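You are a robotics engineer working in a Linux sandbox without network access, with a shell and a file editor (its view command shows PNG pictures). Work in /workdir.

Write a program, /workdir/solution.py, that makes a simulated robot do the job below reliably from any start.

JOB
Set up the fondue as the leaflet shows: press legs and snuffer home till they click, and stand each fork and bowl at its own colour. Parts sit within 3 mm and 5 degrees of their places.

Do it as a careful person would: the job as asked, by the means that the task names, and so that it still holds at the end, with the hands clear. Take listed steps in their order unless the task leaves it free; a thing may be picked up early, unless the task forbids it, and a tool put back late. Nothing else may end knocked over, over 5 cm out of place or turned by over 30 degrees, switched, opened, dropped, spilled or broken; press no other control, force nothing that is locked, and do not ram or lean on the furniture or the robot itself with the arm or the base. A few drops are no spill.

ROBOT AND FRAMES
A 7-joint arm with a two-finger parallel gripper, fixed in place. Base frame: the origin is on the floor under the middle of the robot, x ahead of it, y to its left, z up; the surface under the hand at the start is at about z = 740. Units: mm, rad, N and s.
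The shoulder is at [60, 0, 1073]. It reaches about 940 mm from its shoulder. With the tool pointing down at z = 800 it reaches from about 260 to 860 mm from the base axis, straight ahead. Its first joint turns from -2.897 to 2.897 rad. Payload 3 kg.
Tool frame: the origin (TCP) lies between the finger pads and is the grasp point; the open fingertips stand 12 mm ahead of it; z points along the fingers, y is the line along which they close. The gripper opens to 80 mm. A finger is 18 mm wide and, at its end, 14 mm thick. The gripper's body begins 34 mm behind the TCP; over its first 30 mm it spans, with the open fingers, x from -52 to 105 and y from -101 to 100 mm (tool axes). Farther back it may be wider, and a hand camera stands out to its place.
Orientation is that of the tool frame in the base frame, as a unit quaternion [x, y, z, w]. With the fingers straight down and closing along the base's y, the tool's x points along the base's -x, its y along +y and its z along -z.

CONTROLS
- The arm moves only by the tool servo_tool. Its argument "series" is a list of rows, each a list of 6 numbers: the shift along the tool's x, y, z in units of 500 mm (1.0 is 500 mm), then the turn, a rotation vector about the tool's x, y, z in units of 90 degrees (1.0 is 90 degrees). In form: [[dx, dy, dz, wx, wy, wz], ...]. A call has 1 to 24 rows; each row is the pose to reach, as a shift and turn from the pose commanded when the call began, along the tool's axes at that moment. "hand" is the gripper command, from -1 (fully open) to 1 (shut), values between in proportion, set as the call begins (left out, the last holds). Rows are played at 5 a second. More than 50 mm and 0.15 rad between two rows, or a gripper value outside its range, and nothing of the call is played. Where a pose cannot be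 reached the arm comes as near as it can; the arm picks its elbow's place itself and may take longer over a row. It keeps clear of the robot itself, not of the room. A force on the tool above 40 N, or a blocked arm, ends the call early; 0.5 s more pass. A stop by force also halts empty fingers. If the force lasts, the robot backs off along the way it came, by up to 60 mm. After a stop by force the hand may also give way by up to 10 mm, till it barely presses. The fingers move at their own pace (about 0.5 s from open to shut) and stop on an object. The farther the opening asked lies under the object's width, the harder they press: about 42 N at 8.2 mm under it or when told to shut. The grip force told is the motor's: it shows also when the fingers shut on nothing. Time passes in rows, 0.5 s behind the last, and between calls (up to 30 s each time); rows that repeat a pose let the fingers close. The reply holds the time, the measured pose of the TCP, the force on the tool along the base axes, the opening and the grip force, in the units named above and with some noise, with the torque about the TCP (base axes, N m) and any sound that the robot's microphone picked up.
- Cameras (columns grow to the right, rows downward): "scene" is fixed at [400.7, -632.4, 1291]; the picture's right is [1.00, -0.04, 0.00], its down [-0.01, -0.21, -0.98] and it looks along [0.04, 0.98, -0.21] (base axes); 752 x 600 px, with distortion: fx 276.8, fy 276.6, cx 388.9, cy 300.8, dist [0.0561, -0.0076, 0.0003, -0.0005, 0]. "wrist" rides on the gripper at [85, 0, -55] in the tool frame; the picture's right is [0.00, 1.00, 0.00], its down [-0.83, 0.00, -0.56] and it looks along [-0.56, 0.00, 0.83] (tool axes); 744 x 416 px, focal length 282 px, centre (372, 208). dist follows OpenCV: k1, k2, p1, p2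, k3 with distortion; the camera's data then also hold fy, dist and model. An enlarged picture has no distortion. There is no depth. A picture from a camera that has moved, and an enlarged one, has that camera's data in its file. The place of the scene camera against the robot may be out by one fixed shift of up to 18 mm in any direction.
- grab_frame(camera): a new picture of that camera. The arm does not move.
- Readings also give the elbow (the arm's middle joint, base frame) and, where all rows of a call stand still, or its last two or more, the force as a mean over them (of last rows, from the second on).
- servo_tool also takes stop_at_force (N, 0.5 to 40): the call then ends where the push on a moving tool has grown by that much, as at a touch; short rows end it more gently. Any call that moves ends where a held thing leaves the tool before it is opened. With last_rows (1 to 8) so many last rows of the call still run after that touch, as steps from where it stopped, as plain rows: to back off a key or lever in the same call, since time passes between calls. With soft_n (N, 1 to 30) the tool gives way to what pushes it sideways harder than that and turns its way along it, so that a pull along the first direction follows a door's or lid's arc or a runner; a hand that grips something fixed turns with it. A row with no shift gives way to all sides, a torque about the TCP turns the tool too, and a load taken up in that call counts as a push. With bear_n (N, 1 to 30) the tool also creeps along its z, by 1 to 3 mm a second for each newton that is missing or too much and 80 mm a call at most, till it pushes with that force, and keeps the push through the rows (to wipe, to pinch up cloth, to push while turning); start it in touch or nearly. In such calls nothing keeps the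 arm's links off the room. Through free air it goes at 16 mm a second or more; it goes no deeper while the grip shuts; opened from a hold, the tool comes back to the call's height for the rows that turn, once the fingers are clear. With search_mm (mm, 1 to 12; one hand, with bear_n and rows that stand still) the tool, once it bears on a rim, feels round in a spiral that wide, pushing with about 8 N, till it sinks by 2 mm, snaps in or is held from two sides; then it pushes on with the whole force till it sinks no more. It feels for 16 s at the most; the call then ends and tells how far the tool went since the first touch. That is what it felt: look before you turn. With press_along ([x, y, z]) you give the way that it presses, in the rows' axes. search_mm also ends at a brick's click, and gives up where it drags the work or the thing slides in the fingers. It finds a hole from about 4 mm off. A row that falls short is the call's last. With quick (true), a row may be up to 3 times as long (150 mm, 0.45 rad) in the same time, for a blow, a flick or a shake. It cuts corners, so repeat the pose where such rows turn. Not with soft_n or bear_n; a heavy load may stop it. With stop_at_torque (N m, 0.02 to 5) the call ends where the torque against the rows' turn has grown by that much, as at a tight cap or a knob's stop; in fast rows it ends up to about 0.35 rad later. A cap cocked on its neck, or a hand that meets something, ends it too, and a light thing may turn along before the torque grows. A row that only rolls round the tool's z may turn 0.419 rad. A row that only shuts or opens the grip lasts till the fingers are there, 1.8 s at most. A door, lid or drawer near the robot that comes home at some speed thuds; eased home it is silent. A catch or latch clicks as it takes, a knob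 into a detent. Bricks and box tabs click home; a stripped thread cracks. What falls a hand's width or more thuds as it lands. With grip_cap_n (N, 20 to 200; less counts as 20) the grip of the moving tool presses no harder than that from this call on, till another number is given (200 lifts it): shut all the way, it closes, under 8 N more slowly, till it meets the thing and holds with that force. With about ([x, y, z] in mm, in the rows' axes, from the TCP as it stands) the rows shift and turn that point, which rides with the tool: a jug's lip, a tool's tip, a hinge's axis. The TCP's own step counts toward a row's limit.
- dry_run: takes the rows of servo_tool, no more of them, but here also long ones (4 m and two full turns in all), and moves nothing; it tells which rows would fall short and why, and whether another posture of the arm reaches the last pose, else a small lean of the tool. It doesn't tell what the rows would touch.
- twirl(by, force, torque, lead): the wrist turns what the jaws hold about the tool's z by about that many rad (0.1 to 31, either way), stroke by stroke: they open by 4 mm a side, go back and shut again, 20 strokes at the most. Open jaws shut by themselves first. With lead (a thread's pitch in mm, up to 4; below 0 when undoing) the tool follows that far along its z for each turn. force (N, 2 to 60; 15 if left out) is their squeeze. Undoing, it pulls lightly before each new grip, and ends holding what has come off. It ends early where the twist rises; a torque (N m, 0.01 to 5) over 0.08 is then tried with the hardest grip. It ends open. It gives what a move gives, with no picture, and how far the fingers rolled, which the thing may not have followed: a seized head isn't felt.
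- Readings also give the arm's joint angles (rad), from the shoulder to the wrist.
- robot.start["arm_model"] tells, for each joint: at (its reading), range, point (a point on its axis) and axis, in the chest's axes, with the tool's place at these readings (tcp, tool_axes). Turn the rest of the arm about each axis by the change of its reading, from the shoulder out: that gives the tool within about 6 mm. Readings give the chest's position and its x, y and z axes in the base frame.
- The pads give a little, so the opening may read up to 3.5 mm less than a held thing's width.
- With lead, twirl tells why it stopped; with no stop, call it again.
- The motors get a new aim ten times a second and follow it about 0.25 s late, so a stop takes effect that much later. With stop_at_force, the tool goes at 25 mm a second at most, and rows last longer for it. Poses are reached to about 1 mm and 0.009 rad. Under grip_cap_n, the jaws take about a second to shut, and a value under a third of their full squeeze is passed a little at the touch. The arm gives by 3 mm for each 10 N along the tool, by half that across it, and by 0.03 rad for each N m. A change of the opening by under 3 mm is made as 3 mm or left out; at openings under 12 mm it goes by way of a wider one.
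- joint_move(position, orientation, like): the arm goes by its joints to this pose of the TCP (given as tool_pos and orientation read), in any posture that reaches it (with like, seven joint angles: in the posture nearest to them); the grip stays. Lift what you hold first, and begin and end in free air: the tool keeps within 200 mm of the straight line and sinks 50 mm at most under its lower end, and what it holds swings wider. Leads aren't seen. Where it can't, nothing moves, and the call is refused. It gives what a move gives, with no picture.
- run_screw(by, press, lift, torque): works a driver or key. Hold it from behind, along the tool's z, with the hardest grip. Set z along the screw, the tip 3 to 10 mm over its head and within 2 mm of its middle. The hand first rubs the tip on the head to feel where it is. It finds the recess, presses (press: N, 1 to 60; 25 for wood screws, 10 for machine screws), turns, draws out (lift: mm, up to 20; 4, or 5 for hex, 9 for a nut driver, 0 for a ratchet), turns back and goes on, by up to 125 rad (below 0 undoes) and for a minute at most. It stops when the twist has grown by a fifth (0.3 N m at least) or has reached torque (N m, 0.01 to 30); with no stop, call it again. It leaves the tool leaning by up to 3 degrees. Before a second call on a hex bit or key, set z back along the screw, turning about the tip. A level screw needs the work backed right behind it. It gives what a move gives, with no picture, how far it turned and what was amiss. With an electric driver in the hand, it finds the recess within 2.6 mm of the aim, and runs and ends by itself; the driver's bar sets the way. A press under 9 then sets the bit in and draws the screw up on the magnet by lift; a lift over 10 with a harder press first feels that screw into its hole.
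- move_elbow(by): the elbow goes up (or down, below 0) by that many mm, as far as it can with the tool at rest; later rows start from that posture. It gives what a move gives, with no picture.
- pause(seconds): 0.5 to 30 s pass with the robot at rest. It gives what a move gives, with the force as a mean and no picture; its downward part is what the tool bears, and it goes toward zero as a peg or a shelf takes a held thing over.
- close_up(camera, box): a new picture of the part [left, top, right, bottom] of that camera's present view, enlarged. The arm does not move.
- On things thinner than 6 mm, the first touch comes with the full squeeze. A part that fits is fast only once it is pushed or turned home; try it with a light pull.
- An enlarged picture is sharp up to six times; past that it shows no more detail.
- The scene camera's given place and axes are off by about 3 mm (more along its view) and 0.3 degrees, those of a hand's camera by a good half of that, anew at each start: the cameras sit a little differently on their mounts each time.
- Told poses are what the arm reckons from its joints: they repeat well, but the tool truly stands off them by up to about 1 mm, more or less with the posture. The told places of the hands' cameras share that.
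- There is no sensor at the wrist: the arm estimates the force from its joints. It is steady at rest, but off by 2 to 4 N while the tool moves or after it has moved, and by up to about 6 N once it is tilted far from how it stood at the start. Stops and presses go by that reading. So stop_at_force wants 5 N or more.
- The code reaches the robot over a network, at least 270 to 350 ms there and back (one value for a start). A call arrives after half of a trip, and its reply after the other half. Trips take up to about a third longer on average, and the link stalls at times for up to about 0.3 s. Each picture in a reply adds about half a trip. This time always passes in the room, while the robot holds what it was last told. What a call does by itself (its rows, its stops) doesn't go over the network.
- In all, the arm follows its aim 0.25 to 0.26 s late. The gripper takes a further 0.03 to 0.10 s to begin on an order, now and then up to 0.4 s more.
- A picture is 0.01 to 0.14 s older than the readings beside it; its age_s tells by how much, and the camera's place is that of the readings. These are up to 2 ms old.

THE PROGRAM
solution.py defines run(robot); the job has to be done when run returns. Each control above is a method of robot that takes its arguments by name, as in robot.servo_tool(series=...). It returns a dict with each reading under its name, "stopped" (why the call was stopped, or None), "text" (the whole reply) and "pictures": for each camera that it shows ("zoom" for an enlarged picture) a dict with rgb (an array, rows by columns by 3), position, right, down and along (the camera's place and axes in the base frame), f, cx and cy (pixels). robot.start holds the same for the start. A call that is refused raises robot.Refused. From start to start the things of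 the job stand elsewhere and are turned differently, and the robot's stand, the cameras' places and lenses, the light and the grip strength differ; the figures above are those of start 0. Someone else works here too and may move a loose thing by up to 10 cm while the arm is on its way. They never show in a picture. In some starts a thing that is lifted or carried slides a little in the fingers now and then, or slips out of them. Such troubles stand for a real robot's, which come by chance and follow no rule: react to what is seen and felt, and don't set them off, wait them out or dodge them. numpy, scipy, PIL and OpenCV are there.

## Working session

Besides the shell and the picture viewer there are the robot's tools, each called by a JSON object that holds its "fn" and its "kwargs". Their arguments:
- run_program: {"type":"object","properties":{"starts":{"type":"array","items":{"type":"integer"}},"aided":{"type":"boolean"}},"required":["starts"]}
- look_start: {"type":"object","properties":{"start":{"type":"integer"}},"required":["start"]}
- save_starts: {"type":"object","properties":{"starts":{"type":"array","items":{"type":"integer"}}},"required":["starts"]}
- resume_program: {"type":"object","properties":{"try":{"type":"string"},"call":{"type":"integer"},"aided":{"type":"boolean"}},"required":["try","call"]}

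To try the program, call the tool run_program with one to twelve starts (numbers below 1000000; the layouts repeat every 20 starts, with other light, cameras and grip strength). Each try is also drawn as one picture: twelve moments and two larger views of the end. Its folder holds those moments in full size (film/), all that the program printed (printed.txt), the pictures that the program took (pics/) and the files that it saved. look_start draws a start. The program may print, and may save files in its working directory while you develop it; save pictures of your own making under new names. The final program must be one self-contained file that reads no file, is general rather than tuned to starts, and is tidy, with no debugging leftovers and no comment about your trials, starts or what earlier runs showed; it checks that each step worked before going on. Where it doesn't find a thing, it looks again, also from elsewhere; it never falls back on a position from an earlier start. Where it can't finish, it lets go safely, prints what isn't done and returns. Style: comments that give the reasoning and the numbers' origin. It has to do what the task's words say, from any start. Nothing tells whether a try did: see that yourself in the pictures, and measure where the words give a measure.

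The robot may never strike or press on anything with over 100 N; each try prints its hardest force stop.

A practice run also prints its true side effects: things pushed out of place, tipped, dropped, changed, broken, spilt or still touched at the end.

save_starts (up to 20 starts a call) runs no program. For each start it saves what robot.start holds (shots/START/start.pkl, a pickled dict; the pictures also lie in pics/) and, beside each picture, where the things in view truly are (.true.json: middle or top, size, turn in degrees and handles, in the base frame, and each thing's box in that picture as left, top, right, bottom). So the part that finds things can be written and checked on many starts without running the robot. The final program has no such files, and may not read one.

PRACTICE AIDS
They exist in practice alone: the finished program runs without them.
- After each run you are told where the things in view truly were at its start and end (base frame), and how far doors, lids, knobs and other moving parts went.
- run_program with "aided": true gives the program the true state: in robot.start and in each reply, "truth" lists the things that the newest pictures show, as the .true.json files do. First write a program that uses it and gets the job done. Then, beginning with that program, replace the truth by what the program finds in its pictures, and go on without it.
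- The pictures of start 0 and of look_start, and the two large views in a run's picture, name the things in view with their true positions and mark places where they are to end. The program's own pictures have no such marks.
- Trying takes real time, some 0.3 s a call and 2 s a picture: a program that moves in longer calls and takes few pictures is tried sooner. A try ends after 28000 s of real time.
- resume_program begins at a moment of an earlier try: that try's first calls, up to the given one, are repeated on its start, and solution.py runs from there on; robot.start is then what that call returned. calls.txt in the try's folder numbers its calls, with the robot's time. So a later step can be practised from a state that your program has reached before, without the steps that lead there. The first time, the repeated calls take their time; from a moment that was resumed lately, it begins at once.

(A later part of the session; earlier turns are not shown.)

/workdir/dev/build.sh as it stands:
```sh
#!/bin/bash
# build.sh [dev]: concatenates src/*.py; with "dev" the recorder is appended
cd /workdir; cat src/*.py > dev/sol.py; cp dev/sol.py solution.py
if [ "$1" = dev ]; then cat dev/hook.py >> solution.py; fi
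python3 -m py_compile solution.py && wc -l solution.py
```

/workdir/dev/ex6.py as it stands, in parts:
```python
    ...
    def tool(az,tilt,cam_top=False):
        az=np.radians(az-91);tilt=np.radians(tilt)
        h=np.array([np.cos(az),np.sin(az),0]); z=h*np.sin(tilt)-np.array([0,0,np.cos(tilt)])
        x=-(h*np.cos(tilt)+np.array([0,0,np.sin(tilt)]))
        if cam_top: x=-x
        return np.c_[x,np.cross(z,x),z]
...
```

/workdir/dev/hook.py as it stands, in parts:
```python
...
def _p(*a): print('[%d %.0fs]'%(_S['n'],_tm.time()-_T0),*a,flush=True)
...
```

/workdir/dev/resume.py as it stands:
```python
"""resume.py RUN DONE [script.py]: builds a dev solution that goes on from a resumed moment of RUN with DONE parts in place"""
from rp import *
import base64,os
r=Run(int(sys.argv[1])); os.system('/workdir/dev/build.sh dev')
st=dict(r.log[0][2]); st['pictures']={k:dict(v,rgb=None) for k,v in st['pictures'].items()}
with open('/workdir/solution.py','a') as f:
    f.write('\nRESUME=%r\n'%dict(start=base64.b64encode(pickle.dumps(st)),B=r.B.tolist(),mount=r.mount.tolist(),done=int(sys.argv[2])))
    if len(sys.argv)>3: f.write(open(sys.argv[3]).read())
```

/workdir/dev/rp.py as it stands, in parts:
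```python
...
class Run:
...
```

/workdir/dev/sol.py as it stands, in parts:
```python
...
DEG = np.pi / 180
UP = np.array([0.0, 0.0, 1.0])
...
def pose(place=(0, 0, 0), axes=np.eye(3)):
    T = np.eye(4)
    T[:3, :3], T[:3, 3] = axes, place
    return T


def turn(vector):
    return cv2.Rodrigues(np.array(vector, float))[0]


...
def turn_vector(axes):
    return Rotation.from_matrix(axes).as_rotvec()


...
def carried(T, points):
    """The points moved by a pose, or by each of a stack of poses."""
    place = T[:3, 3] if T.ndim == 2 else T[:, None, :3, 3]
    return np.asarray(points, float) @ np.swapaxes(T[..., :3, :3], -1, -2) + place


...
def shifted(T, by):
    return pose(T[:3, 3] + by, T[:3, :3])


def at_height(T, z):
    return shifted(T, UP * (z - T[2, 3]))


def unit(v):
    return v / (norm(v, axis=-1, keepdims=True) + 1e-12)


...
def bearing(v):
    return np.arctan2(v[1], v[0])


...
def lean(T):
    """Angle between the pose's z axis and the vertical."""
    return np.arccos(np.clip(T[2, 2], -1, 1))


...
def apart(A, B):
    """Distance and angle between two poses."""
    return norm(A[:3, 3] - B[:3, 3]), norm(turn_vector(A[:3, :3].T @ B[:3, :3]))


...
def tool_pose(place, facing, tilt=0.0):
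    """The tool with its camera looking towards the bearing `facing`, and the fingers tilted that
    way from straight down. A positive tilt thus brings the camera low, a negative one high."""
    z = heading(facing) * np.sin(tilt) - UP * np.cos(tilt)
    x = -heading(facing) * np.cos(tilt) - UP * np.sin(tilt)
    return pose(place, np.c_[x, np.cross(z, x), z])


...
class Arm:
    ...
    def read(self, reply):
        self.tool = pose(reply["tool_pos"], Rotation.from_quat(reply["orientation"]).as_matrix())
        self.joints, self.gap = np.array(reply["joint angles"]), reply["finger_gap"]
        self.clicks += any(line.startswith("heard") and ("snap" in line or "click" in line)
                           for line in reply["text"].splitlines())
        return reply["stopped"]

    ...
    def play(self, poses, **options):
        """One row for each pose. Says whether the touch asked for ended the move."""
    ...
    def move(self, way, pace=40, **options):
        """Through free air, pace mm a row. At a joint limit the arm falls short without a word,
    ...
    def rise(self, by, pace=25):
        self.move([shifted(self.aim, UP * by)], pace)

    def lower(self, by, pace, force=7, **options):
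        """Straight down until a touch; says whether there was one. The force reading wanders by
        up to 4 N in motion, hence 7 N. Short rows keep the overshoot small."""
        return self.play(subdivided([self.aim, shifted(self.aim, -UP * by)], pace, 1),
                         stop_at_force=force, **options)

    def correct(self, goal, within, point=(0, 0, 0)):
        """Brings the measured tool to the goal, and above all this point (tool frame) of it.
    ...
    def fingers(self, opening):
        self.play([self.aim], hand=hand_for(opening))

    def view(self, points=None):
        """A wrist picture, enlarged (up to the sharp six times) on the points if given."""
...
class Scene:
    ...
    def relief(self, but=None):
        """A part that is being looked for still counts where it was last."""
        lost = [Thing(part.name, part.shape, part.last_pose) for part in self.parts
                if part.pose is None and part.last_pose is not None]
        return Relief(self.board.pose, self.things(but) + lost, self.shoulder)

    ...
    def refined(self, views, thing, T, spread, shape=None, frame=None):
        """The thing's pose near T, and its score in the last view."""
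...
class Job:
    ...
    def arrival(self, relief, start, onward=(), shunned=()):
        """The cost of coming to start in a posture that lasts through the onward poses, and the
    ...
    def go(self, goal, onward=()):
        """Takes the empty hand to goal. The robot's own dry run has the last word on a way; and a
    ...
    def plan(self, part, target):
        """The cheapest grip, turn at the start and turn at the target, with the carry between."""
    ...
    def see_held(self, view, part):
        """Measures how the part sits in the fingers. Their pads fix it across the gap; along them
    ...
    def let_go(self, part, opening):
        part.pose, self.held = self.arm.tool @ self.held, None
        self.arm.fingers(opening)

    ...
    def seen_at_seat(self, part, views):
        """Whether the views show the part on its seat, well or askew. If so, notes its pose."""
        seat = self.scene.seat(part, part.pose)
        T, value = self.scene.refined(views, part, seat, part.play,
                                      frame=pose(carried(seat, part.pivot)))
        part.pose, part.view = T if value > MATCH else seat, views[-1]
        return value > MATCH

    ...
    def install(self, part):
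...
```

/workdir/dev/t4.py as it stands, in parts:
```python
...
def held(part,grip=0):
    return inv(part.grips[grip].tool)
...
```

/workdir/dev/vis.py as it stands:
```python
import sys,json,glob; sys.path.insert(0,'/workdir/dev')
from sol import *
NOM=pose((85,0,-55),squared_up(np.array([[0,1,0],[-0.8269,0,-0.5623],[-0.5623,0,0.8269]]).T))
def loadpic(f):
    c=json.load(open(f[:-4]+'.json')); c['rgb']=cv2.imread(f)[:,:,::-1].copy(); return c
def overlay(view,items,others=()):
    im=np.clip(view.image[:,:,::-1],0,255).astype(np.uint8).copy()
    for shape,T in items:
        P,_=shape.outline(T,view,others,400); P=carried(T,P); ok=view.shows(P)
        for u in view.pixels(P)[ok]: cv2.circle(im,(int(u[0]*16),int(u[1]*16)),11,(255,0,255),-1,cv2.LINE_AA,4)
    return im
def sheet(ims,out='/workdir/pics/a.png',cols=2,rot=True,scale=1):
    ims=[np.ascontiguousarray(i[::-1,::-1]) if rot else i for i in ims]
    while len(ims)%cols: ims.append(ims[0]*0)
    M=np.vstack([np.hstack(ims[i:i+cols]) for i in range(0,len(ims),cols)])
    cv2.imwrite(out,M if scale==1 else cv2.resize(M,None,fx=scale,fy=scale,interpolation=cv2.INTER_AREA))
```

```bash
cd /workdir; grep -E 'TRIAL|MISHAP|SITS|PLAN|^[a-z]|STOP .*(thud|left|force on the tool is|above)' runs/020*/printed.txt | cut -c1-170 | head -150
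```

```text
[7 42s] PLAN pot (260.0 67.4 3.9 lean 0.0 yaw -0) 0.7s cost 0.95 grip 0.00 pick (259.8 3.5 71.9 lean 177.0 yaw 180) end (-0.0 -63.9 200.0 lean 177.0 yaw 180) n 2
[25 92s]   SITS pot True off [ 1.3  0.3 -0.5]
[25 103s] PLAN white fork (-275.1 80.5 24.0 lean 90.0 yaw 2) 10.9s cost 9.83 grip 0.25 pick (-270.3 -93.4 26.1 lean 160.0 yaw -88) end (95.1 68.9 357.0 lean 110.0 yaw -38
[54 193s] TRIAL white fork 0 1.2 z 0.9 was [ 0.14 -0.01] now [-0.4 -5.2] True False
[79 260s] TRIAL white fork 0.2 1.2 z 0.6 was [-0.13  0.17] now [ 0.3 -5.4] True False
[102 321s] TRIAL white fork -0.2 1.2 z 1.6 was [-0.02 -0.13] now [-0.6  5.4] True False
[117 368s] TRIAL white fork 0 0.3 z -0.4 was [ 0.02 -0.06] now [ 1.  -5.2] True False
[138 421s] TRIAL white fork 0.35 1.2 z 0.8 was [-0.01  0.3 ] now [-0.1 -0.1] True True
[155 456s] TRIAL white fork -0.35 1.2 z 0.9 was [ 0.21 -0.33] now [ 1.7 -4.8] True False
[187 544s] TRIAL white fork 0.1 0.3 z 0.7 was [-0.17  0.03] now [-0.2 -0. ] True True
[196 568s] TRIAL white fork -0.1 0.3 z 0.0 was [ 0.02 -0.02] now [-1.5  5.2] True False
[214 607s] TRIAL white fork 0 2.5 z 2.5 was [-0.06  0.1 ] now [-0.9  5.1] True False
[235 655s]   SITS white fork True off [ 1.5 -0.2 -0.5]
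[235 656s] PLAN purple fork (-308.2 78.2 23.5 lean 90.0 yaw 2) 0.8s cost 7.60 grip 0.25 pick (-302.6 -95.7 25.5 lean 160.0 yaw -88) end (62.4 99.7 261.0 lean 110.0 yaw -2
[273 786s] TRIAL purple fork 0 1.2 z 1.6 was [0.1 0. ] now [ 1.4 -6.1] True False
[312 909s] TRIAL purple fork 0.2 1.2 z -0.7 was [0.11 2.77] now [0.2 2.6] True False
[347 1006s] TRIAL purple fork -0.2 1.2 z 0.7 was [0.01 0.1 ] now [ 0.4 -2.4] True False
[370 1088s] TRIAL purple fork 0 0.3 z -0.6 was [0.24 2.61] now [0.3 2.4] True False
[394 1165s] TRIAL purple fork 0.35 1.2 z 1.1 was [0.21 0.38] now [ 1.4 -4.3] True False
[406 1203s] MISHAP in plumb the arm fell 7 mm short
purple fork: the arm fell 7 mm short
[409 1215s] PLAN purple fork (64.7 99.8 22.8 lean 0.5 yaw 68) 0.6s cost 1.10 grip 0.25 pick (61.4 100.6 196.8 lean 109.5 yaw -23) end (62.4 99.7 261.0 lean 110.0 yaw -23)
[444 1300s] TRIAL purple fork 0 1.2 z 0.7 was [ 0.2  -0.07] now [-0.5  4.6] True False
[466 1373s] TRIAL purple fork 0.2 1.2 z 1.0 was [-0.01  0.29] now [0.1 0. ] True True
[491 1455s] TRIAL purple fork -0.2 1.2 z 1.7 was [ 0.21 -0.12] now [ 1.3 -6. ] True False
[514 1541s] TRIAL purple fork 0 0.3 z -2.0 was [0.08 2.66] now [0.4 6. ] True False
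[543 1639s] TRIAL purple fork 0.35 1.2 z 1.7 was [-0.21  0.1 ] now [-1.   5.3] True False
[573 1717s] TRIAL purple fork -0.35 1.2 z 0.8 was [ 0.34 -0.33] now [ 0.8 -5.7] True False
[605 1819s] TRIAL purple fork 0.1 0.3 z 0.3 was [-0.31 -0.08] now [-1.6  5.6] True False
[633 1912s] TRIAL purple fork -0.1 0.3 z 0.2 was [ 0.33 -0.11] now [-1.3  5.9] True False
[661 1996s] TRIAL purple fork 0 2.5 z 2.3 was [0.   0.18] now [ 0. -0.] False True
[669 2010s]   SITS purple fork False off [-4.4  6.2 -0.9]
[669 2010s] PLAN purple fork (68.1 99.0 19.7 lean 6.2 yaw 69) 0.3s cost 1.70 grip 0.65 pick (47.5 101.7 192.5 lean 112.0 yaw -25) end (62.4 99.7 261.0 lean 118.0 yaw -23)
[697 2076s] TRIAL purple fork 0 1.2 z 0.7 was [0.3  0.02] now [-0.7  4.8] True False
[723 2140s] TRIAL purple fork 0.2 1.2 z 1.6 was [0.13 0.1 ] now [ 2.1 -5. ] True False
[744 2188s] TRIAL purple fork -0.2 1.2 z 0.6 was [-0.39 -0.15] now [ 1. -5.] True False
[778 2286s] TRIAL purple fork 0 0.3 z -0.2 was [-0.02 -0.01] now [ 0. -0.] False True
[786 2300s]   SITS purple fork False off [ 4.6 -4.7 -0.3]
[786 2301s] PLAN purple fork (64.9 99.6 19.9 lean 3.3 yaw 67) 0.5s cost 1.89 grip 0.25 pick (73.0 99.3 193.7 lean 113.1 yaw -21) end (62.4 99.7 261.0 lean 110.0 yaw -23) 
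[818 2390s] TRIAL purple fork 0 1.2 z 1.2 was [-0.17  0.04] now [-1.6  5.9] True False
[842 2477s] TRIAL purple fork 0.2 1.2 z 1.0 was [-0.14  0.13] now [-1.3 -0.4] True False
[874 2579s] TRIAL purple fork -0.2 1.2 z 5.5 was [-0.2   8.54] now [-0.5 -4.5] True False
[902 2664s] TRIAL purple fork 0 0.3 z -1.6 was [0.04 2.49] now [0.1 2.4] True False
[922 2722s] TRIAL purple fork 0.35 1.2 z 1.6 was [0.19 0.41] now [-0.6  2.8] True False
[943 2789s] TRIAL purple fork -0.35 1.2 z 1.4 was [ 0.33 -0.36] now [ 0.2 -0.6] True True
[962 2847s] TRIAL purple fork 0.1 0.3 z 0.1 was [0.05 0.11] now [-0.5  4.6] True False
[983 2907s] TRIAL purple fork -0.1 0.3 z 0.4 was [ 0.24 -0.24] now [ 0.8 -5.9] True False
[1012 2996s] TRIAL purple fork 0 2.5 z 0.5 was [-0.01  0.53] now [-1.8  5.7] True False
[1241 3649s]   SITS purple fork False off [ 6.  -6.4 -0.6]
[1241 3649s] PLAN purple fork (63.4 99.3 19.9 lean 5.3 yaw 69) 0.5s cost 1.91 grip 0.25 pick (77.5 99.0 193.3 lean 115.0 yaw -17) end (62.4 99.7 261.0 lean 110.0 yaw -23)
[1246 3657s] MISHAP in take it is not where it was
purple fork: it is not where it was
[1249 3661s] PLAN yellow fork (-339.9 78.1 23.6 lean 89.9 yaw 2) 0.7s cost 8.47 grip 0.25 pick (-333.7 -95.8 26.0 lean 160.1 yaw -88) end (20.5 116.1 261.0 lean 110.0 yaw
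[1286 3768s] TRIAL yellow fork 0 1.2 z 1.0 was [0.11 0.02] now [ 0.2 -6.2] True False
[1319 3881s] TRIAL yellow fork 0.2 1.2 z 2.1 was [0.01 0.21] now [ 2.3 -6.1] True False
[1339 3937s] TRIAL yellow fork -0.2 1.2 z 0.8 was [-0.23 -0.15] now [ 1.7 -5.4] True False
[1360 4007s] TRIAL yellow fork 0 0.3 z 0.5 was [-0.04 -0.  ] now [ 0.2 -0.2] True True
[1375 4040s] TRIAL yellow fork 0.35 1.2 z 0.8 was [0.23 0.29] now [ 0.5 -6.1] True False
[1393 4086s] TRIAL yellow fork -0.35 1.2 z 1.5 was [ 0.26 -0.37] now [ 0.9 -5.7] True False
[1412 4129s] TRIAL yellow fork 0.1 0.3 z 0.8 was [-0.19  0.1 ] now [-0.8  5.9] True False
[1429 4177s] TRIAL yellow fork -0.1 0.3 z -0.1 was [ 0.11 -0.13] now [ 1.6 -5.1] True False
[1454 4233s] TRIAL yellow fork 0 2.5 z 3.0 was [-0.19 -0.01] now [ 2.  -5.4] True False
[1620 4607s]   SITS yellow fork False off [ 6.7 -4.1 -0.6]
[1620 4607s] PLAN yellow fork (19.6 115.4 19.9 lean 5.9 yaw 81) 0.4s cost 1.91 grip 0.25 pick (35.0 119.5 193.2 lean 115.5 yaw -4) end (20.5 116.1 261.0 lean 110.0 yaw -8
[1641 4655s] TRIAL yellow fork 0 1.2 z 1.1 was [-0.   -0.02] now [-0.9  5.2] True False
[1653 4684s] TRIAL yellow fork 0.2 1.2 z 0.8 was [0.02 0.1 ] now [ 1.7 -5.5] True False
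[1677 4737s] TRIAL yellow fork -0.2 1.2 z 1.1 was [ 0.29 -0.19] now [ 2.2 -5.9] True False
[1697 4792s] TRIAL yellow fork 0 0.3 z 0.8 was [ 0.16 -0.03] now [ 1.5 -5.7] True False
[1718 4843s] TRIAL yellow fork 0.35 1.2 z 1.2 was [0.15 0.39] now [-0.6  2.2] True False
[1737 4879s] TRIAL yellow fork -0.35 1.2 z 1.5 was [ 0.34 -0.25] now [ 2.6 -5.6] True False
[1754 4925s] TRIAL yellow fork 0.1 0.3 z -0.2 was [-0.36  0.12] now [0.  0.1] True True
[1763 4948s] TRIAL yellow fork -0.1 0.3 z 0.1 was [-0.28 -0.14] now [0.3 0. ] True True
[1774 4972s] TRIAL yellow fork 0 2.5 z 2.4 was [0.11 0.08] now [-0.9  2.9] True False
[1927 5331s]   SITS yellow fork False off [-5.5  6.3 -1. ]
[1927 5332s] PLAN yellow fork (25.7 116.1 19.7 lean 6.3 yaw 82) 0.4s cost 1.71 grip 0.65 pick (4.7 116.9 192.4 lean 111.8 yaw -10) end (20.5 116.1 261.0 lean 118.0 yaw -8
[1958 5411s] TRIAL yellow fork 0 1.2 z 1.3 was [ 0.15 -0.1 ] now [ 0.6 -5.5] True False
[1983 5484s] TRIAL yellow fork 0.2 1.2 z 1.7 was [0.13 0.47] now [0.9 1.2] True False
[2007 5553s] TRIAL yellow fork -0.2 1.2 z 1.7 was [-0.23 -0.13] now [-0.  0.] True True
[2038 5627s] TRIAL yellow fork 0 0.3 z 0.3 was [-0.1  -0.47] now [ 1.  -5.5] True False
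[2062 5700s] TRIAL yellow fork 0.35 1.2 z 1.0 was [0.34 0.79] now [-0.3  1.6] True False
[2076 5745s] TRIAL yellow fork -0.35 1.2 z 1.5 was [ 0.02 -0.32] now [ 1.3 -5.5] True False
[2108 5832s] TRIAL yellow fork 0.1 0.3 z 1.1 was [ 0.29 -0.01] now [-0.6  3.4] True False
[2129 5887s] TRIAL yellow fork -0.1 0.3 z 0.3 was [-0.15 -0.04] now [-0.9  3.9] True False
[2153 5957s] TRIAL yellow fork 0 2.5 z 2.4 was [0.01 0.05] now [ 0.9 -5.3] True False
[2186 6050s]   SITS yellow fork True off [-0.3 -0.7  0.1]
[2231 6172s] PLAN purple fork (61.6 99.0 19.5 lean 5.9 yaw -2) 3.1s cost 10.12 grip 1.46 pick (87.4 102.9 191.8 lean 112.4 yaw -156) end (71.6 103.2 261.0 lean 118.0 yaw 
[2368 6558s]   SITS purple fork False off [ 7.1 -4.8 -0.8]
[2368 6560s] PLAN purple fork (61.4 99.4 19.9 lean 6.2 yaw -2) 2.3s cost 10.08 grip 1.46 pick (88.0 104.2 191.9 lean 112.0 yaw -156) end (71.6 103.2 261.0 lean 118.0 yaw 
[2443 6708s]   SITS purple fork False off [ 7.  -4.5 -1.1]
[2443 6710s] PLAN purple fork (61.5 99.0 19.5 lean 6.0 yaw 2) 1.8s cost 10.09 grip 1.46 pick (87.7 104.3 191.6 lean 112.0 yaw -161) end (71.6 103.2 261.0 lean 118.0 yaw -
[2480 6800s]   SITS purple fork True off [ 0.3 -0.  -0.7]
[2480 6802s] PLAN green fork (-371.7 76.7 23.7 lean 89.9 yaw 2) 1.7s cost 8.83 grip 0.25 pick (-366.0 -97.2 26.0 lean 160.1 yaw -88) end (-24.5 116.1 261.0 lean 110.0 yaw
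[2670 7372s]   SITS green fork False off [ 6.5 -5.6  0.3]
[2670 7372s] PLAN green fork (-25.4 115.3 21.0 lean 6.3 yaw 83) 0.6s cost 1.90 grip 0.25 pick (-8.4 117.5 194.1 lean 116.1 yaw -4) end (-24.5 116.1 261.0 lean 110.0 yaw -
[2713 7479s]   SITS green fork True off [0.7 0.4 0.1]
[2713 7481s] PLAN blue fork (-402.8 74.5 24.2 lean 89.9 yaw 2) 2.3s cost 8.33 grip 0.25 pick (-396.1 -99.3 26.5 lean 160.1 yaw -88) end (-66.1 99.7 261.0 lean 110.0 yaw -
[2743 7597s]   SITS blue fork True off [-0.  -0.6 -0.1]
[2743 7598s] PLAN red fork (-433.6 73.4 23.6 lean 89.9 yaw 2) 1.0s cost 2.44 grip 0.25 pick (-427.5 -100.5 25.9 lean 155.3 yaw -82) end (-98.6 67.4 261.0 lean 110.0 yaw 8
[2783 7712s]   SITS red fork True off [-0.2 -0.8  0.2]
[2783 7714s] PLAN green bowl (-217.4 75.8 4.1 lean 0.2 yaw 1) 1.9s cost 5.58 grip 0.50 pick (-219.8 72.5 33.1 lean 149.8 yaw -127) end (69.7 -84.9 215.6 lean 150.0 yaw -6
[2805 7785s]   SITS green bowl True off [-0.1 -1.2 -0.2]
[2805 7789s] PLAN yellow bowl (-213.8 -25.1 4.5 lean 0.0 yaw 1) 3.6s cost 5.68 grip 1.50 pick (-217.8 -24.6 33.5 lean 134.0 yaw -7) end (-2.4 -109.2 81.0 lean 134.0 yaw 5
[2825 7846s]   SITS yellow bowl True off [ 0.4 -0.6 -0. ]
[2825 7849s] PLAN red bowl (-210.3 -124.6 4.0 lean 0.1 yaw -1) 2.5s cost 4.62 grip 1.50 pick (-213.5 -126.9 33.0 lean 134.0 yaw 36) end (-71.3 -83.6 81.0 lean 134.0 yaw 3
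[2844 7897s]   SITS red bowl True off [ 0.2 -1.   0.1]
[2848 7906s]   SITS pot True off [0.3 1.9 0.5]
[2854 7915s]   SITS white fork False off [-6.1 -2.6  0.2]
[2858 7921s]   SITS purple fork True off [ 0.4 -0.9 -0.6]
[2860 7923s]   SITS yellow fork True off [ 0.6 -0.4 -0.3]
[2862 7925s]   SITS green fork True off [1.8 0.8 0.1]
[2864 7927s]   SITS blue fork True off [ 1.   0.3 -0.3]
[2866 7930s]   SITS red fork True off [ 0.8 -0.  -0.3]
[2868 7932s]   SITS green bowl True off [-0.4 -1.3 -0.1]
[2870 7934s]   SITS yellow bowl True off [0.5 0.3 0. ]
[2872 7936s]   SITS red bowl True off [ 0.1 -0.3 -0.1]
[2872 7937s] PLAN white fork (97.8 69.7 20.6 lean 4.9 yaw 53) 0.4s cost 1.31 grip 0.25 pick (93.7 55.9 194.0 lean 111.4 yaw -175) end (98.6 67.4 261.0 lean 110.0 yaw 172)
[2879 7949s] MISHAP in take it is not between the fingers
white fork: it is not between the fingers
[2921 8053s] MISHAP in go stopped in row 3: the force on the tool passed its limit at 81 N (the readings are from after the stop)
white fork: stopped in row 3: the force on the tool passed its limit at 81 N (the readings are from after the stop)
[2921 8053s] PLAN white fork (161.2 -89.5 10.0 lean 89.3 yaw 179) NONE 0.1s
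white fork: no grip takes it to its seat
[2921 8053s] PLAN white fork (161.2 -89.5 10.0 lean 89.3 yaw 179) NONE 0.1s
white fork: no grip takes it to its seat
[2921 8054s] PLAN white fork (161.2 -89.5 10.0 lean 89.3 yaw 179) NONE 0.1s
white fork: no grip takes it to its seat
[2925 8064s]   SITS pot True off [0.3 2.2 0.4]
[2927 8066s]   SITS purple fork True off [ 0.6 -0.7 -0.6]
[2929 8068s]   SITS yellow fork True off [ 0.7 -0.4 -0.1]
[2931 8070s]   SITS green fork True off [1.7 0.7 0.5]
[2933 8072s]   SITS blue fork True off [ 1.2  0.6 -0.9]
[2935 8074s]   SITS red fork True off [0.9 0.5 0.1]
[2937 8076s]   SITS green bowl True off [-0.2 -1.3 -0. ]
[2939 8079s]   SITS yellow bowl True off [0.6 0.4 0. ]
[2941 8081s]   SITS red bowl True off [ 0.2 -0.2 -0.1]
[2941 8081s] PLAN white fork (161.2 -89.5 10.0 lean 89.3 yaw 179) NONE 0.1s
white fork: no grip takes it to its seat
[2941 8081s] PLAN white fork (161.2 -89.5 10.0 lean 89.3 yaw 179) NONE 0.1s
white fork: no grip takes it to its seat
[2941 8082s] PLAN white fork (161.2 -89.5 10.0 lean 89.3 yaw 179) NONE 0.1s
white fork: no grip takes it to its seat
[2941 8082s] PLAN white fork (161.2 -89.5 10.0 lean 89.3 yaw 179) NONE 0.1s
white fork: no grip takes it to its seat
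[2941 8082s] PLAN white fork (161.2 -89.5 10.0 lean 89.3 yaw 179) NONE 0.1s
white fork: no grip takes it to its seat
[2943 8085s]   SITS pot True off [0.4 2.2 0.4]
[2945 8087s]   SITS purple fork True off [ 0.6 -0.7 -0.6]
[2947 8089s]   SITS yellow fork True off [ 0.9 -0.3 -0.7]
[2949 8091s]   SITS green fork True off [1.7 0.7 0.6]
[2951 8093s]   SITS blue fork True off [1.  0.2 0.1]
```

```bash
cd /workdir && ls -la runs/020_start3/log.pkl && dev/x <<'E'
from rp import *
import re
r=Run(20)
txt=open(r.dir+'/printed.txt').read()
tp=lambda d:pose(d['tool_pos'],Rotation.from_quat(d['orientation']).as_matrix())
k=0
for m in re.finditer(r'\[(\d+) \d+s\] TRIAL (.*)',txt):
    n=int(m[1]); 
    calls=[r.log[i] for i in (n-3,n-2,n-1)]
    prev=[x for x in r.log[:n-2] if 'tool_pos' in x[2]][-1][2]
    A,B_,C_=tp(prev),tp(calls[1][2]),tp(calls[2][2])
    D=inv(A)@B_
    if k<30: print(m[2][:75].ljust(76),D[:3,3].round(1),(turn_vector(D[:3,:3])/DEG).round(2),prev['finger_gap'],calls[1][2]['finger_gap'],calls[2][2]['finger_gap'])
    k+=1
print(r.log[52][2]['text'])
E
```

```text
-rw-r--r-- 1 agent agent 234538872 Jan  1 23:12 runs/020_start3/log.pkl
white fork 0 1.2 z 0.9 was [ 0.14 -0.01] now [-0.4 -5.2] True False          [ 0.1  0.  -0.5] [-0.04  0.05  0.06] 10.8 15.8 19.8
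white fork 0.2 1.2 z 0.6 was [-0.13  0.17] now [ 0.3 -5.4] True False        [ 0.4 -0.1 -0. ] [-0. -0.  0.] 10.4 15.5 19.4
white fork -0.2 1.2 z 1.6 was [-0.02 -0.13] now [-0.6  5.4] True False       [-0.2  0.   0.1] [ 0.12 -0.02 -0.02] 10.8 15.8 19.8
white fork 0 0.3 z -0.4 was [ 0.02 -0.06] now [ 1.  -5.2] True False         [ 0.5 -0.4 -0. ] [-0.16  0.07  0.08] 10.8 15.8 19.8
white fork 0.35 1.2 z 0.8 was [-0.01  0.3 ] now [-0.1 -0.1] True True        [-0.1 -0.1  0. ] [ 0. -0. -0.] 10.8 15.8 19.8
white fork -0.35 1.2 z 0.9 was [ 0.21 -0.33] now [ 1.7 -4.8] True False      [-0.3  0.1  0.1] [-0.07  0.06 -0.05] 10.8 15.8 19.8
white fork 0.1 0.3 z 0.7 was [-0.17  0.03] now [-0.2 -0. ] True True         [0. 0. 0.] [0.19 0.14 0.42] 10.8 15.8 19.8
white fork -0.1 0.3 z 0.0 was [ 0.02 -0.02] now [-1.5  5.2] True False       [0.6 0.2 0.7] [-0.21  0.12  0.15] 10.8 15.8 19.8
white fork 0 2.5 z 2.5 was [-0.06  0.1 ] now [-0.9  5.1] True False          [-0.  0.  0.] [-0.18 -0.05 -0.02] 10.8 15.8 19.8
purple fork 0 1.2 z 1.6 was [0.1 0. ] now [ 1.4 -6.1] True False             [0. 0. 0.] [0. 0. 0.] 10.8 15.8 19.8
purple fork 0.2 1.2 z -0.7 was [0.11 2.77] now [0.2 2.6] True False          [-0.8  0.   0.5] [0.22 0.15 0.48] 10.8 15.8 19.8
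purple fork -0.2 1.2 z 0.7 was [0.01 0.1 ] now [ 0.4 -2.4] True False        [-0.  -0.  -0.1] [ 0.  0. -0.] 10.8 15.8 19.8
purple fork 0 0.3 z -0.6 was [0.24 2.61] now [0.3 2.4] True False            [0.  0.  0.1] [-0. -0.  0.] 10.8 15.8 19.8
purple fork 0.35 1.2 z 1.1 was [0.21 0.38] now [ 1.4 -4.3] True False        [-0.  0. -0.] [-0.  0. -0.] 10.8 15.8 19.8
purple fork 0 1.2 z 0.7 was [ 0.2  -0.07] now [-0.5  4.6] True False         [ 0.1 -0.  -0. ] [ 0.04 -0.06 -0.05] 10.8 15.8 19.8
purple fork 0.2 1.2 z 1.0 was [-0.01  0.29] now [0.1 0. ] True True          [ 0.  0. -0.] [-0.05 -0.07 -0.04] 10.8 15.8 19.8
purple fork -0.2 1.2 z 1.7 was [ 0.21 -0.12] now [ 1.3 -6. ] True False      [-0.2  0.   0. ] [-0.  0.  0.] 10.8 15.8 19.8
purple fork 0 0.3 z -2.0 was [0.08 2.66] now [0.4 6. ] True False            [-0.1  0.   0. ] [-0.07  0.05 -0.06] 10.8 15.8 19.8
purple fork 0.35 1.2 z 1.7 was [-0.21  0.1 ] now [-1.   5.3] True False      [-0.  -0.1 -0.1] [-0.07  0.05 -0.06] 10.8 15.8 19.8
purple fork -0.35 1.2 z 0.8 was [ 0.34 -0.33] now [ 0.8 -5.7] True False     [-0.1 -0.6 -0.8] [ 0.04  0.16 -0.09] 10.8 15.8 19.8
purple fork 0.1 0.3 z 0.3 was [-0.31 -0.08] now [-1.6  5.6] True False       [ 0.6  0.2 -0.4] [ 0.12 -0.2   0.15] 10.8 15.8 19.8
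purple fork -0.1 0.3 z 0.2 was [ 0.33 -0.11] now [-1.3  5.9] True False      [-0.2  0.4 -0.4] [-0. -0.  0.] 10.8 15.8 19.8
purple fork 0 2.5 z 2.3 was [0.   0.18] now [ 0. -0.] False True             [ 0.  -0.1  0. ] [-0.13  0.43 -0.19] 10.8 15.8 19.8
purple fork 0 1.2 z 0.7 was [0.3  0.02] now [-0.7  4.8] True False           [ 0.  -0.  -0.1] [-0.11 -0.09 -0.44] 10.8 15.8 19.8
purple fork 0.2 1.2 z 1.6 was [0.13 0.1 ] now [ 2.1 -5. ] True False         [-0.2 -0.4 -0.1] [ 0.05  0.03 -0.08] 10.8 15.8 19.8
purple fork -0.2 1.2 z 0.6 was [-0.39 -0.15] now [ 1. -5.] True False        [ 0.  -0.   0.2] [0.19 0.07 0.3 ] 10.8 15.8 19.8
purple fork 0 0.3 z -0.2 was [-0.02 -0.01] now [ 0. -0.] False True          [ 0.3 -0.3 -0.7] [-0.  0.  0.] 10.8 15.8 19.8
purple fork 0 1.2 z 1.2 was [-0.17  0.04] now [-1.6  5.9] True False         [0.4 0.3 0.3] [ 0.07 -0.05  0.06] 10.8 15.8 19.8
purple fork 0.2 1.2 z 1.0 was [-0.14  0.13] now [-1.3 -0.4] True False       [-0.2  0.  -0.2] [ 0.11  0.11 -0.03] 10.8 15.8 19.8
purple fork -0.2 1.2 z 5.5 was [-0.2   8.54] now [-0.5 -4.5] True False      [ 0.1  0.  -0. ] [-0. -0.  0.] 11.5 15.8 19.8
t: 491.8
tool_pos: [583.2, 305.0, 935.9]
orientation: [0.611, -0.537, 0.438, 0.381]
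wrist_force: [1.6, 0.5, 0.6]
mean force: [1.61, 0.49, 0.52]
moment: [0.08, -0.01, -0.18]
finger_gap: 15.8
grasp_force: 0.0
joint angles: [0.202, 1.115, 0.998, 1.337, -1.51, 2.318, -0.545]
elbow: [342.9, 129.0, 1172.1]
joints allow a turn about the tool's z of: [2.618, -2.967]
chest position: [0.1, -0.0, 1073.0]
chest axes: [[1.0, 0.0, 0.0], [0.0, 1.0, 0.0], [0.0, 0.0, 1.0]]
```

View /workdir/runs/020_start3/film.png

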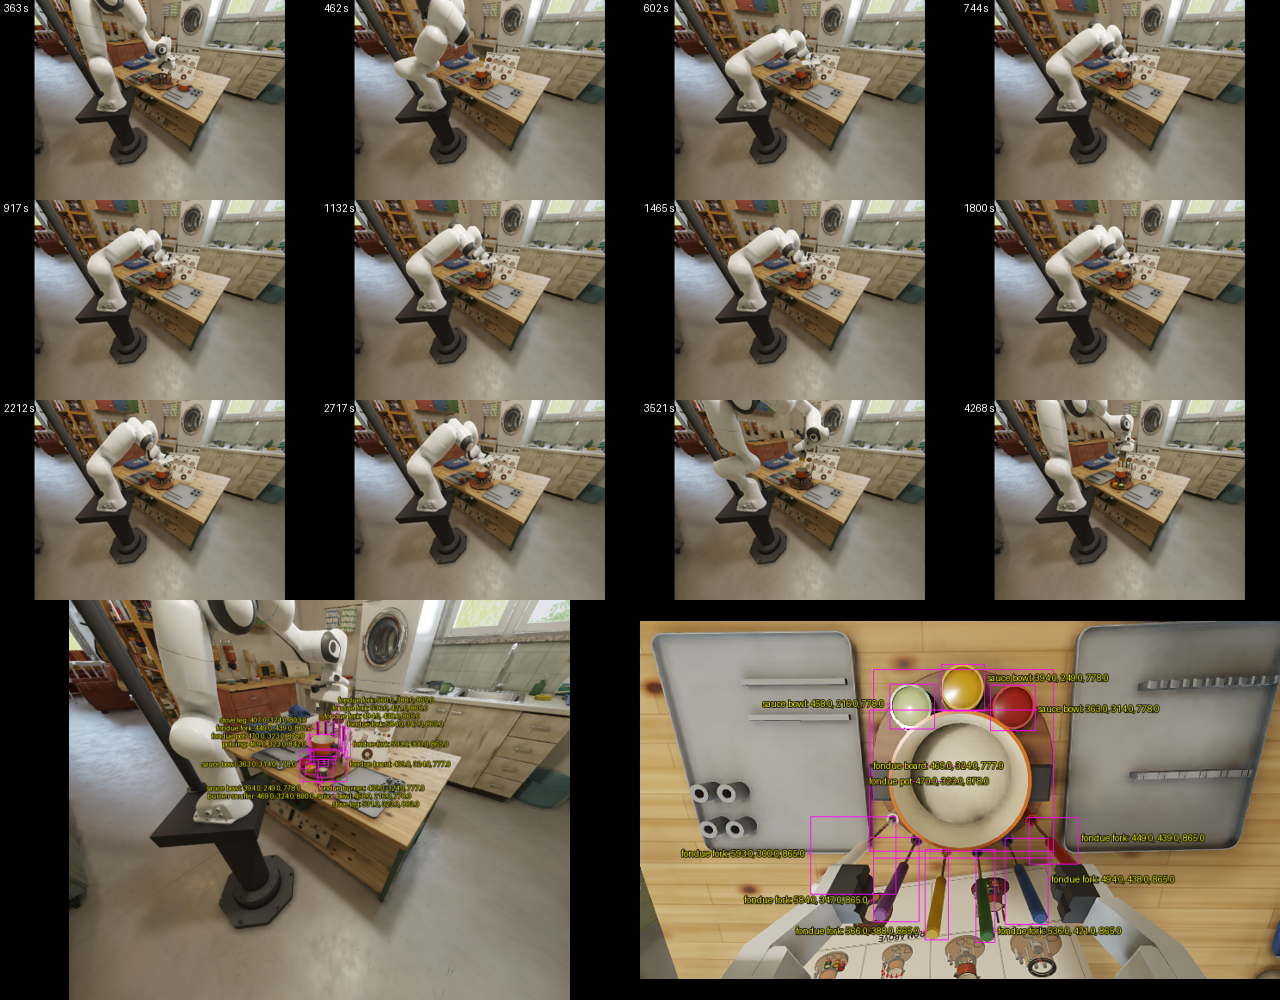

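```bash
cd /workdir && cat > dev/s_cage.py <<'E'
def SCRIPT(j):
    arm=j.arm; sc=j.scene
    def truth(part):
        s=sc.seat(part)[:3,3]
        f=[t for t in _S['truth'] if 'fork' in t['name'] and norm(np.array(t['centre'][:2])-s[:2])<20]
        return [(np.round(np.array(t['centre'][:2])-s[:2],1).tolist(),t['tilt'],t['yaw']) for t in f]
    def bal(part, plan):
        part.pose = arm.tool @ j.held
        seat = at_height(sc.seat(part, part.pose), part.pose[2,3] + 1.0)
        others=np.array([sc.seat(p)[:3,3] for p in sc.parts[8:14] if p is not part])
        goal=max((seat@pose(axes=turn((s*3.4*DEG,0,0))) for s in (-1,1)),key=lambda T:norm((others-carried(T,UP*210))[:,:2],axis=1).min())
        arm.correct(goal@inv(j.held),0.6,j.held[:3,3])
        j.see_held(arm.view(part.hull),part)
        _p('LEANED tip',(part.pose[:3,3]-sc.seat(part)[:3,3]).round(1),'lean %.1f'%(lean(part.pose)/DEG),truth(part))
        j.let_go(part, plan.grip.width + 8)
        ok=j.seen_at_seat(part,[arm.view()])
        _p('RESTS tip',(part.pose[:3,3]-sc.seat(part)[:3,3]).round(1),'lean %.1f'%(lean(part.pose)/DEG),ok,truth(part))
    j.balance = bal
    j.sits=lambda p:True
    for p in sc.parts[8:11]: p.done = j.install(p)
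    for part,cage in zip(sc.parts[8:11],(13,14,12.4)):
        rel=sc.relief(part); n=unit(part.pose[:3,2]*(1,1,0)); top=carried(part.pose,UP*201)
        Ts=[tool_pose(top,bearing(n)+s*90*DEG) for s in (-1,1)]
        cs=[j.arrival(rel,shifted(T,UP*40),[T])[0]+0.3*apart(T,arm.aim)[1] for T in Ts]
        T=Ts[int(np.argmin(cs))]; _p('TOP',part.name,cs)
        arm.fingers(26)
        j.go(shifted(T,UP*40),[T])
        ok=j.seen_at_seat(part,[arm.view(part.hull)]); seat=sc.seat(part)
        _p('ABOVE tip',(part.pose[:3,3]-seat[:3,3]).round(1),'lean %.1f'%(lean(part.pose)/DEG),ok,truth(part))
        T=pose(carried(part.pose,UP*201),T[:3,:3]); n=T[:3,1]
        arm.correct(shifted(T,UP*40),1.0)
        arm.lower(40,6)
        mid=pose(carried(seat,UP*201),T[:3,:3])
        arm.move([mid],3); arm.correct(mid,0.5)
        def look(tag):
            m=(arm.tool[:3,3]-mid[:3,3])@n; g=arm.gap
            arm.fingers(20)
            v=arm.view(carried(mid,[(0,y,z) for y in (-14,14) for z in (-14,150)]))
            part.pose=pose(part.pose[:3,3],seat[:3,:3])
            T2,val=sc.refined([v],part,part.pose,(1,1,0.3,0.02,0.02,0.01),frame=pose(carried(seat,part.pivot))); part.pose=T2
            _p('CAGE',part.name,tag,'gap %.1f m %.2f'%(g,m),'top in tool',carried(inv(arm.tool)@T2,UP*205).round(1),'top %.2f tip %.2f'%((carried(T2,UP*201)-mid[:3,3])@n,(T2[:3,3]-mid[:3,3])@n),'%.2f'%val,truth(part))
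        arm.fingers(0); look('pinch')
        for m in (0,.5,1,1.5,2,1.5,1,.5,0,-.5,-1,-1.5,-2,-1.5,-1,-.5,0):
            arm.play([shifted(arm.aim,n*(m-(arm.tool[:3,3]-mid[:3,3])@n)*0.9)])
            arm.fingers(cage); look('%.1f'%m)
        arm.fingers(26); arm.rise(45,10)
        j.seen_at_seat(part,[arm.view(part.hull)]); _p('AFTER',truth(part))
E
cd dev && python3 resume.py 12 7 s_cage.py
```

```text
1827 solution.py
```

{"fn": "resume_program", "kwargs": {"try": "012_start3", "call": 214, "aided": true}}

```text
start 3: the program ran to its end; ended at 842 s after 341 calls; force stops 0; side effects: none; picture: runs/021_start3/film.png
truly, at the start (base frame, mm): fondue board middle [467.0, 325.0, 777.0], turned -45.0 degrees; fondue burner middle [651.0, -49.0, 761.0], turned -45.0 degrees; pot ring middle [575.0, 76.0, 756.0], turned -45.0 degrees; fondue pot middle [699.0, 190.0, 781.0], turned -45.0 degrees; fondue fork middle [144.0, 606.0, 764.0], turned -43.0 degrees; fondue fork middle [166.0, 585.0, 764.0], turned -43.0 degrees; fondue fork middle [189.0, 563.0, 764.0], turned -43.0 degrees; fondue fork middle [211.0, 542.0, 764.0], turned -43.0 degrees; fondue fork middle [234.0, 521.0, 764.0], turned -43.0 degrees; fondue fork middle [256.0, 499.0, 764.0], turned -43.0 degrees; sauce bowl middle [232.0, 385.0, 762.0], turned -43.0 degrees; sauce bowl middle [301.0, 458.0, 762.0], turned -43.0 degrees; sauce bowl middle [370.0, 530.0, 762.0], turned -43.0 degrees; burner snuffer middle [714.0, 14.0, 757.0], turned -45.0 degrees; stove leg middle [759.0, 90.0, 786.0], turned -45.0 degrees; stove leg middle [790.0, 59.0, 786.0], turned -45.0 degrees
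truly, at the end (base frame, mm): fondue board middle [468.0, 324.0, 777.0], turned -45.0 degrees; fondue burner middle [468.0, 324.0, 777.0], turned -39.0 degrees; pot ring middle [469.0, 324.0, 842.0], turned -45.0 degrees; fondue pot middle [699.0, 190.0, 781.0], turned -45.0 degrees; fondue fork middle [144.0, 606.0, 764.0], turned -43.0 degrees; fondue fork middle [167.0, 584.0, 764.0], turned -43.0 degrees; fondue fork middle [189.0, 563.0, 764.0], turned -43.0 degrees; fondue fork middle [561.0, 384.0, 865.0], turned 47.0 degrees; fondue fork middle [578.0, 344.0, 865.0], turned 34.0 degrees; fondue fork middle [585.0, 294.0, 865.0], turned 9.0 degrees; sauce bowl middle [232.0, 385.0, 762.0], turned -43.0 degrees; sauce bowl middle [301.0, 457.0, 762.0], turned -43.0 degrees; sauce bowl middle [370.0, 530.0, 762.0], turned -43.0 degrees; burner snuffer middle [468.0, 324.0, 800.0], turned -46.0 degrees; stove leg middle [468.0, 386.0, 803.0], turned -38.0 degrees; stove leg middle [530.0, 324.0, 803.0], turned -47.0 degrees
0.2 -0.3]
[302 1120s] CAGE yellow fork 0.5 gap 12.6 m 0.33 top in tool [-14.8   0.   -3.3] top 0.31 tip 0.33 0.75 [([-5.1, -5.4], 5, 47.0)]
[306 1124s]    see yellow fork v306 (22.8 116.4 21.1 lean 4.1 yaw -1) score 0.72 moved [-0.4 -0.4  0.4]
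[306 1124s] CAGE yellow fork 0.0 gap 12.6 m 0.33 top in tool [-13.9   0.   -3.9] top 0.33 tip 0.31 0.72 [([-5.1, -5.4], 5, 47.0)]
[310 1129s]    see yellow fork v310 (22.6 117.5 20.4 lean 4.7 yaw 0) score 0.74 moved [ 0.6  1.  -0.7]
[310 1129s] CAGE yellow fork -0.5 gap 12.6 m -0.33 top in tool [-14.3   0.5  -3.1] top 0.22 tip 0.13 0.74 [([-5.1, -5.4], 5, 47.0)]
[314 1134s]    see yellow fork v314 (22.5 116.7 20.8 lean 4.2 yaw -0) score 0.71 moved [-0.6 -0.5  0.5]
[314 1134s] CAGE yellow fork -1.0 gap 12.6 m -0.79 top in tool [-14.5   1.   -3.8] top 0.15 tip 0.03 0.71 [([-5.1, -5.4], 5, 47.0)]
[318 1138s]    see yellow fork v318 (22.3 116.9 20.7 lean 4.3 yaw 0) score 0.71 moved [-0.   0.3 -0.1]
[318 1138s] CAGE yellow fork -1.5 gap 12.6 m -1.60 top in tool [-13.9   1.5  -3.6] top -0.12 tip -0.17 0.71 [([-5.1, -5.4], 5, 47.0)]
[322 1142s]    see yellow fork v322 (22.3 116.1 20.9 lean 4.0 yaw 1) score 0.73 moved [-0.6 -0.6  0.2]
[322 1142s] CAGE yellow fork -2.0 gap 12.6 m -1.88 top in tool [-13.6   1.8  -3.8] top -0.13 tip -0.19 0.73 [([-5.1, -5.4], 5, 47.0)]
[326 1146s]    see yellow fork v326 (22.4 116.3 20.8 lean 4.0 yaw 1) score 0.72 moved [ 0.2  0.  -0.1]
[326 1146s] CAGE yellow fork -1.5 gap 12.6 m -1.88 top in tool [-13.7   1.8  -3.7] top -0.14 tip -0.05 0.72 [([-5.1, -5.4], 5, 47.0)]
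[330 1151s]    see yellow fork v330 (22.6 116.9 20.5 lean 4.5 yaw -0) score 0.73 moved [ 0.5  0.3 -0.3]
[330 1151s] CAGE yellow fork -1.0 gap 12.6 m -0.87 top in tool [-15.2   1.1  -3.5] top 0.21 tip 0.10 0.73 [([-5.1, -5.4], 5, 47.0)]
[334 1155s]    see yellow fork v334 (22.6 116.6 20.6 lean 4.3 yaw 2) score 0.71 moved [-0.2 -0.2  0.2]
[334 1155s] CAGE yellow fork -0.5 gap 12.6 m -0.87 top in tool [-14.8   1.1  -3.7] top 0.20 tip 0.12 0.71 [([-5.1, -5.4], 5, 47.0)]
[338 1159s]    see yellow fork v338 (22.7 117.4 20.3 lean 4.8 yaw 0) score 0.72 moved [ 0.7  0.5 -0.3]
[338 1159s] CAGE yellow fork 0.0 gap 12.6 m 0.68 top in tool [-15.3  -0.3  -3.3] top 0.31 tip 0.29 0.72 [([-5.1, -5.4], 5, 47.0)]
[341 1162s]    see yellow fork v341 (22.6 118.1 20.5 lean 5.0 yaw 0) score 0.80 moved [1.6 1.6 0.5]
[341 1162s]   at seat True off [-4.5 -5.1  0.1] across/along [0.01 0.21]
[341 1162s] AFTER [([-5.1, -5.4], 5, 47.0)]
[341 1162s] END cpu 45
```

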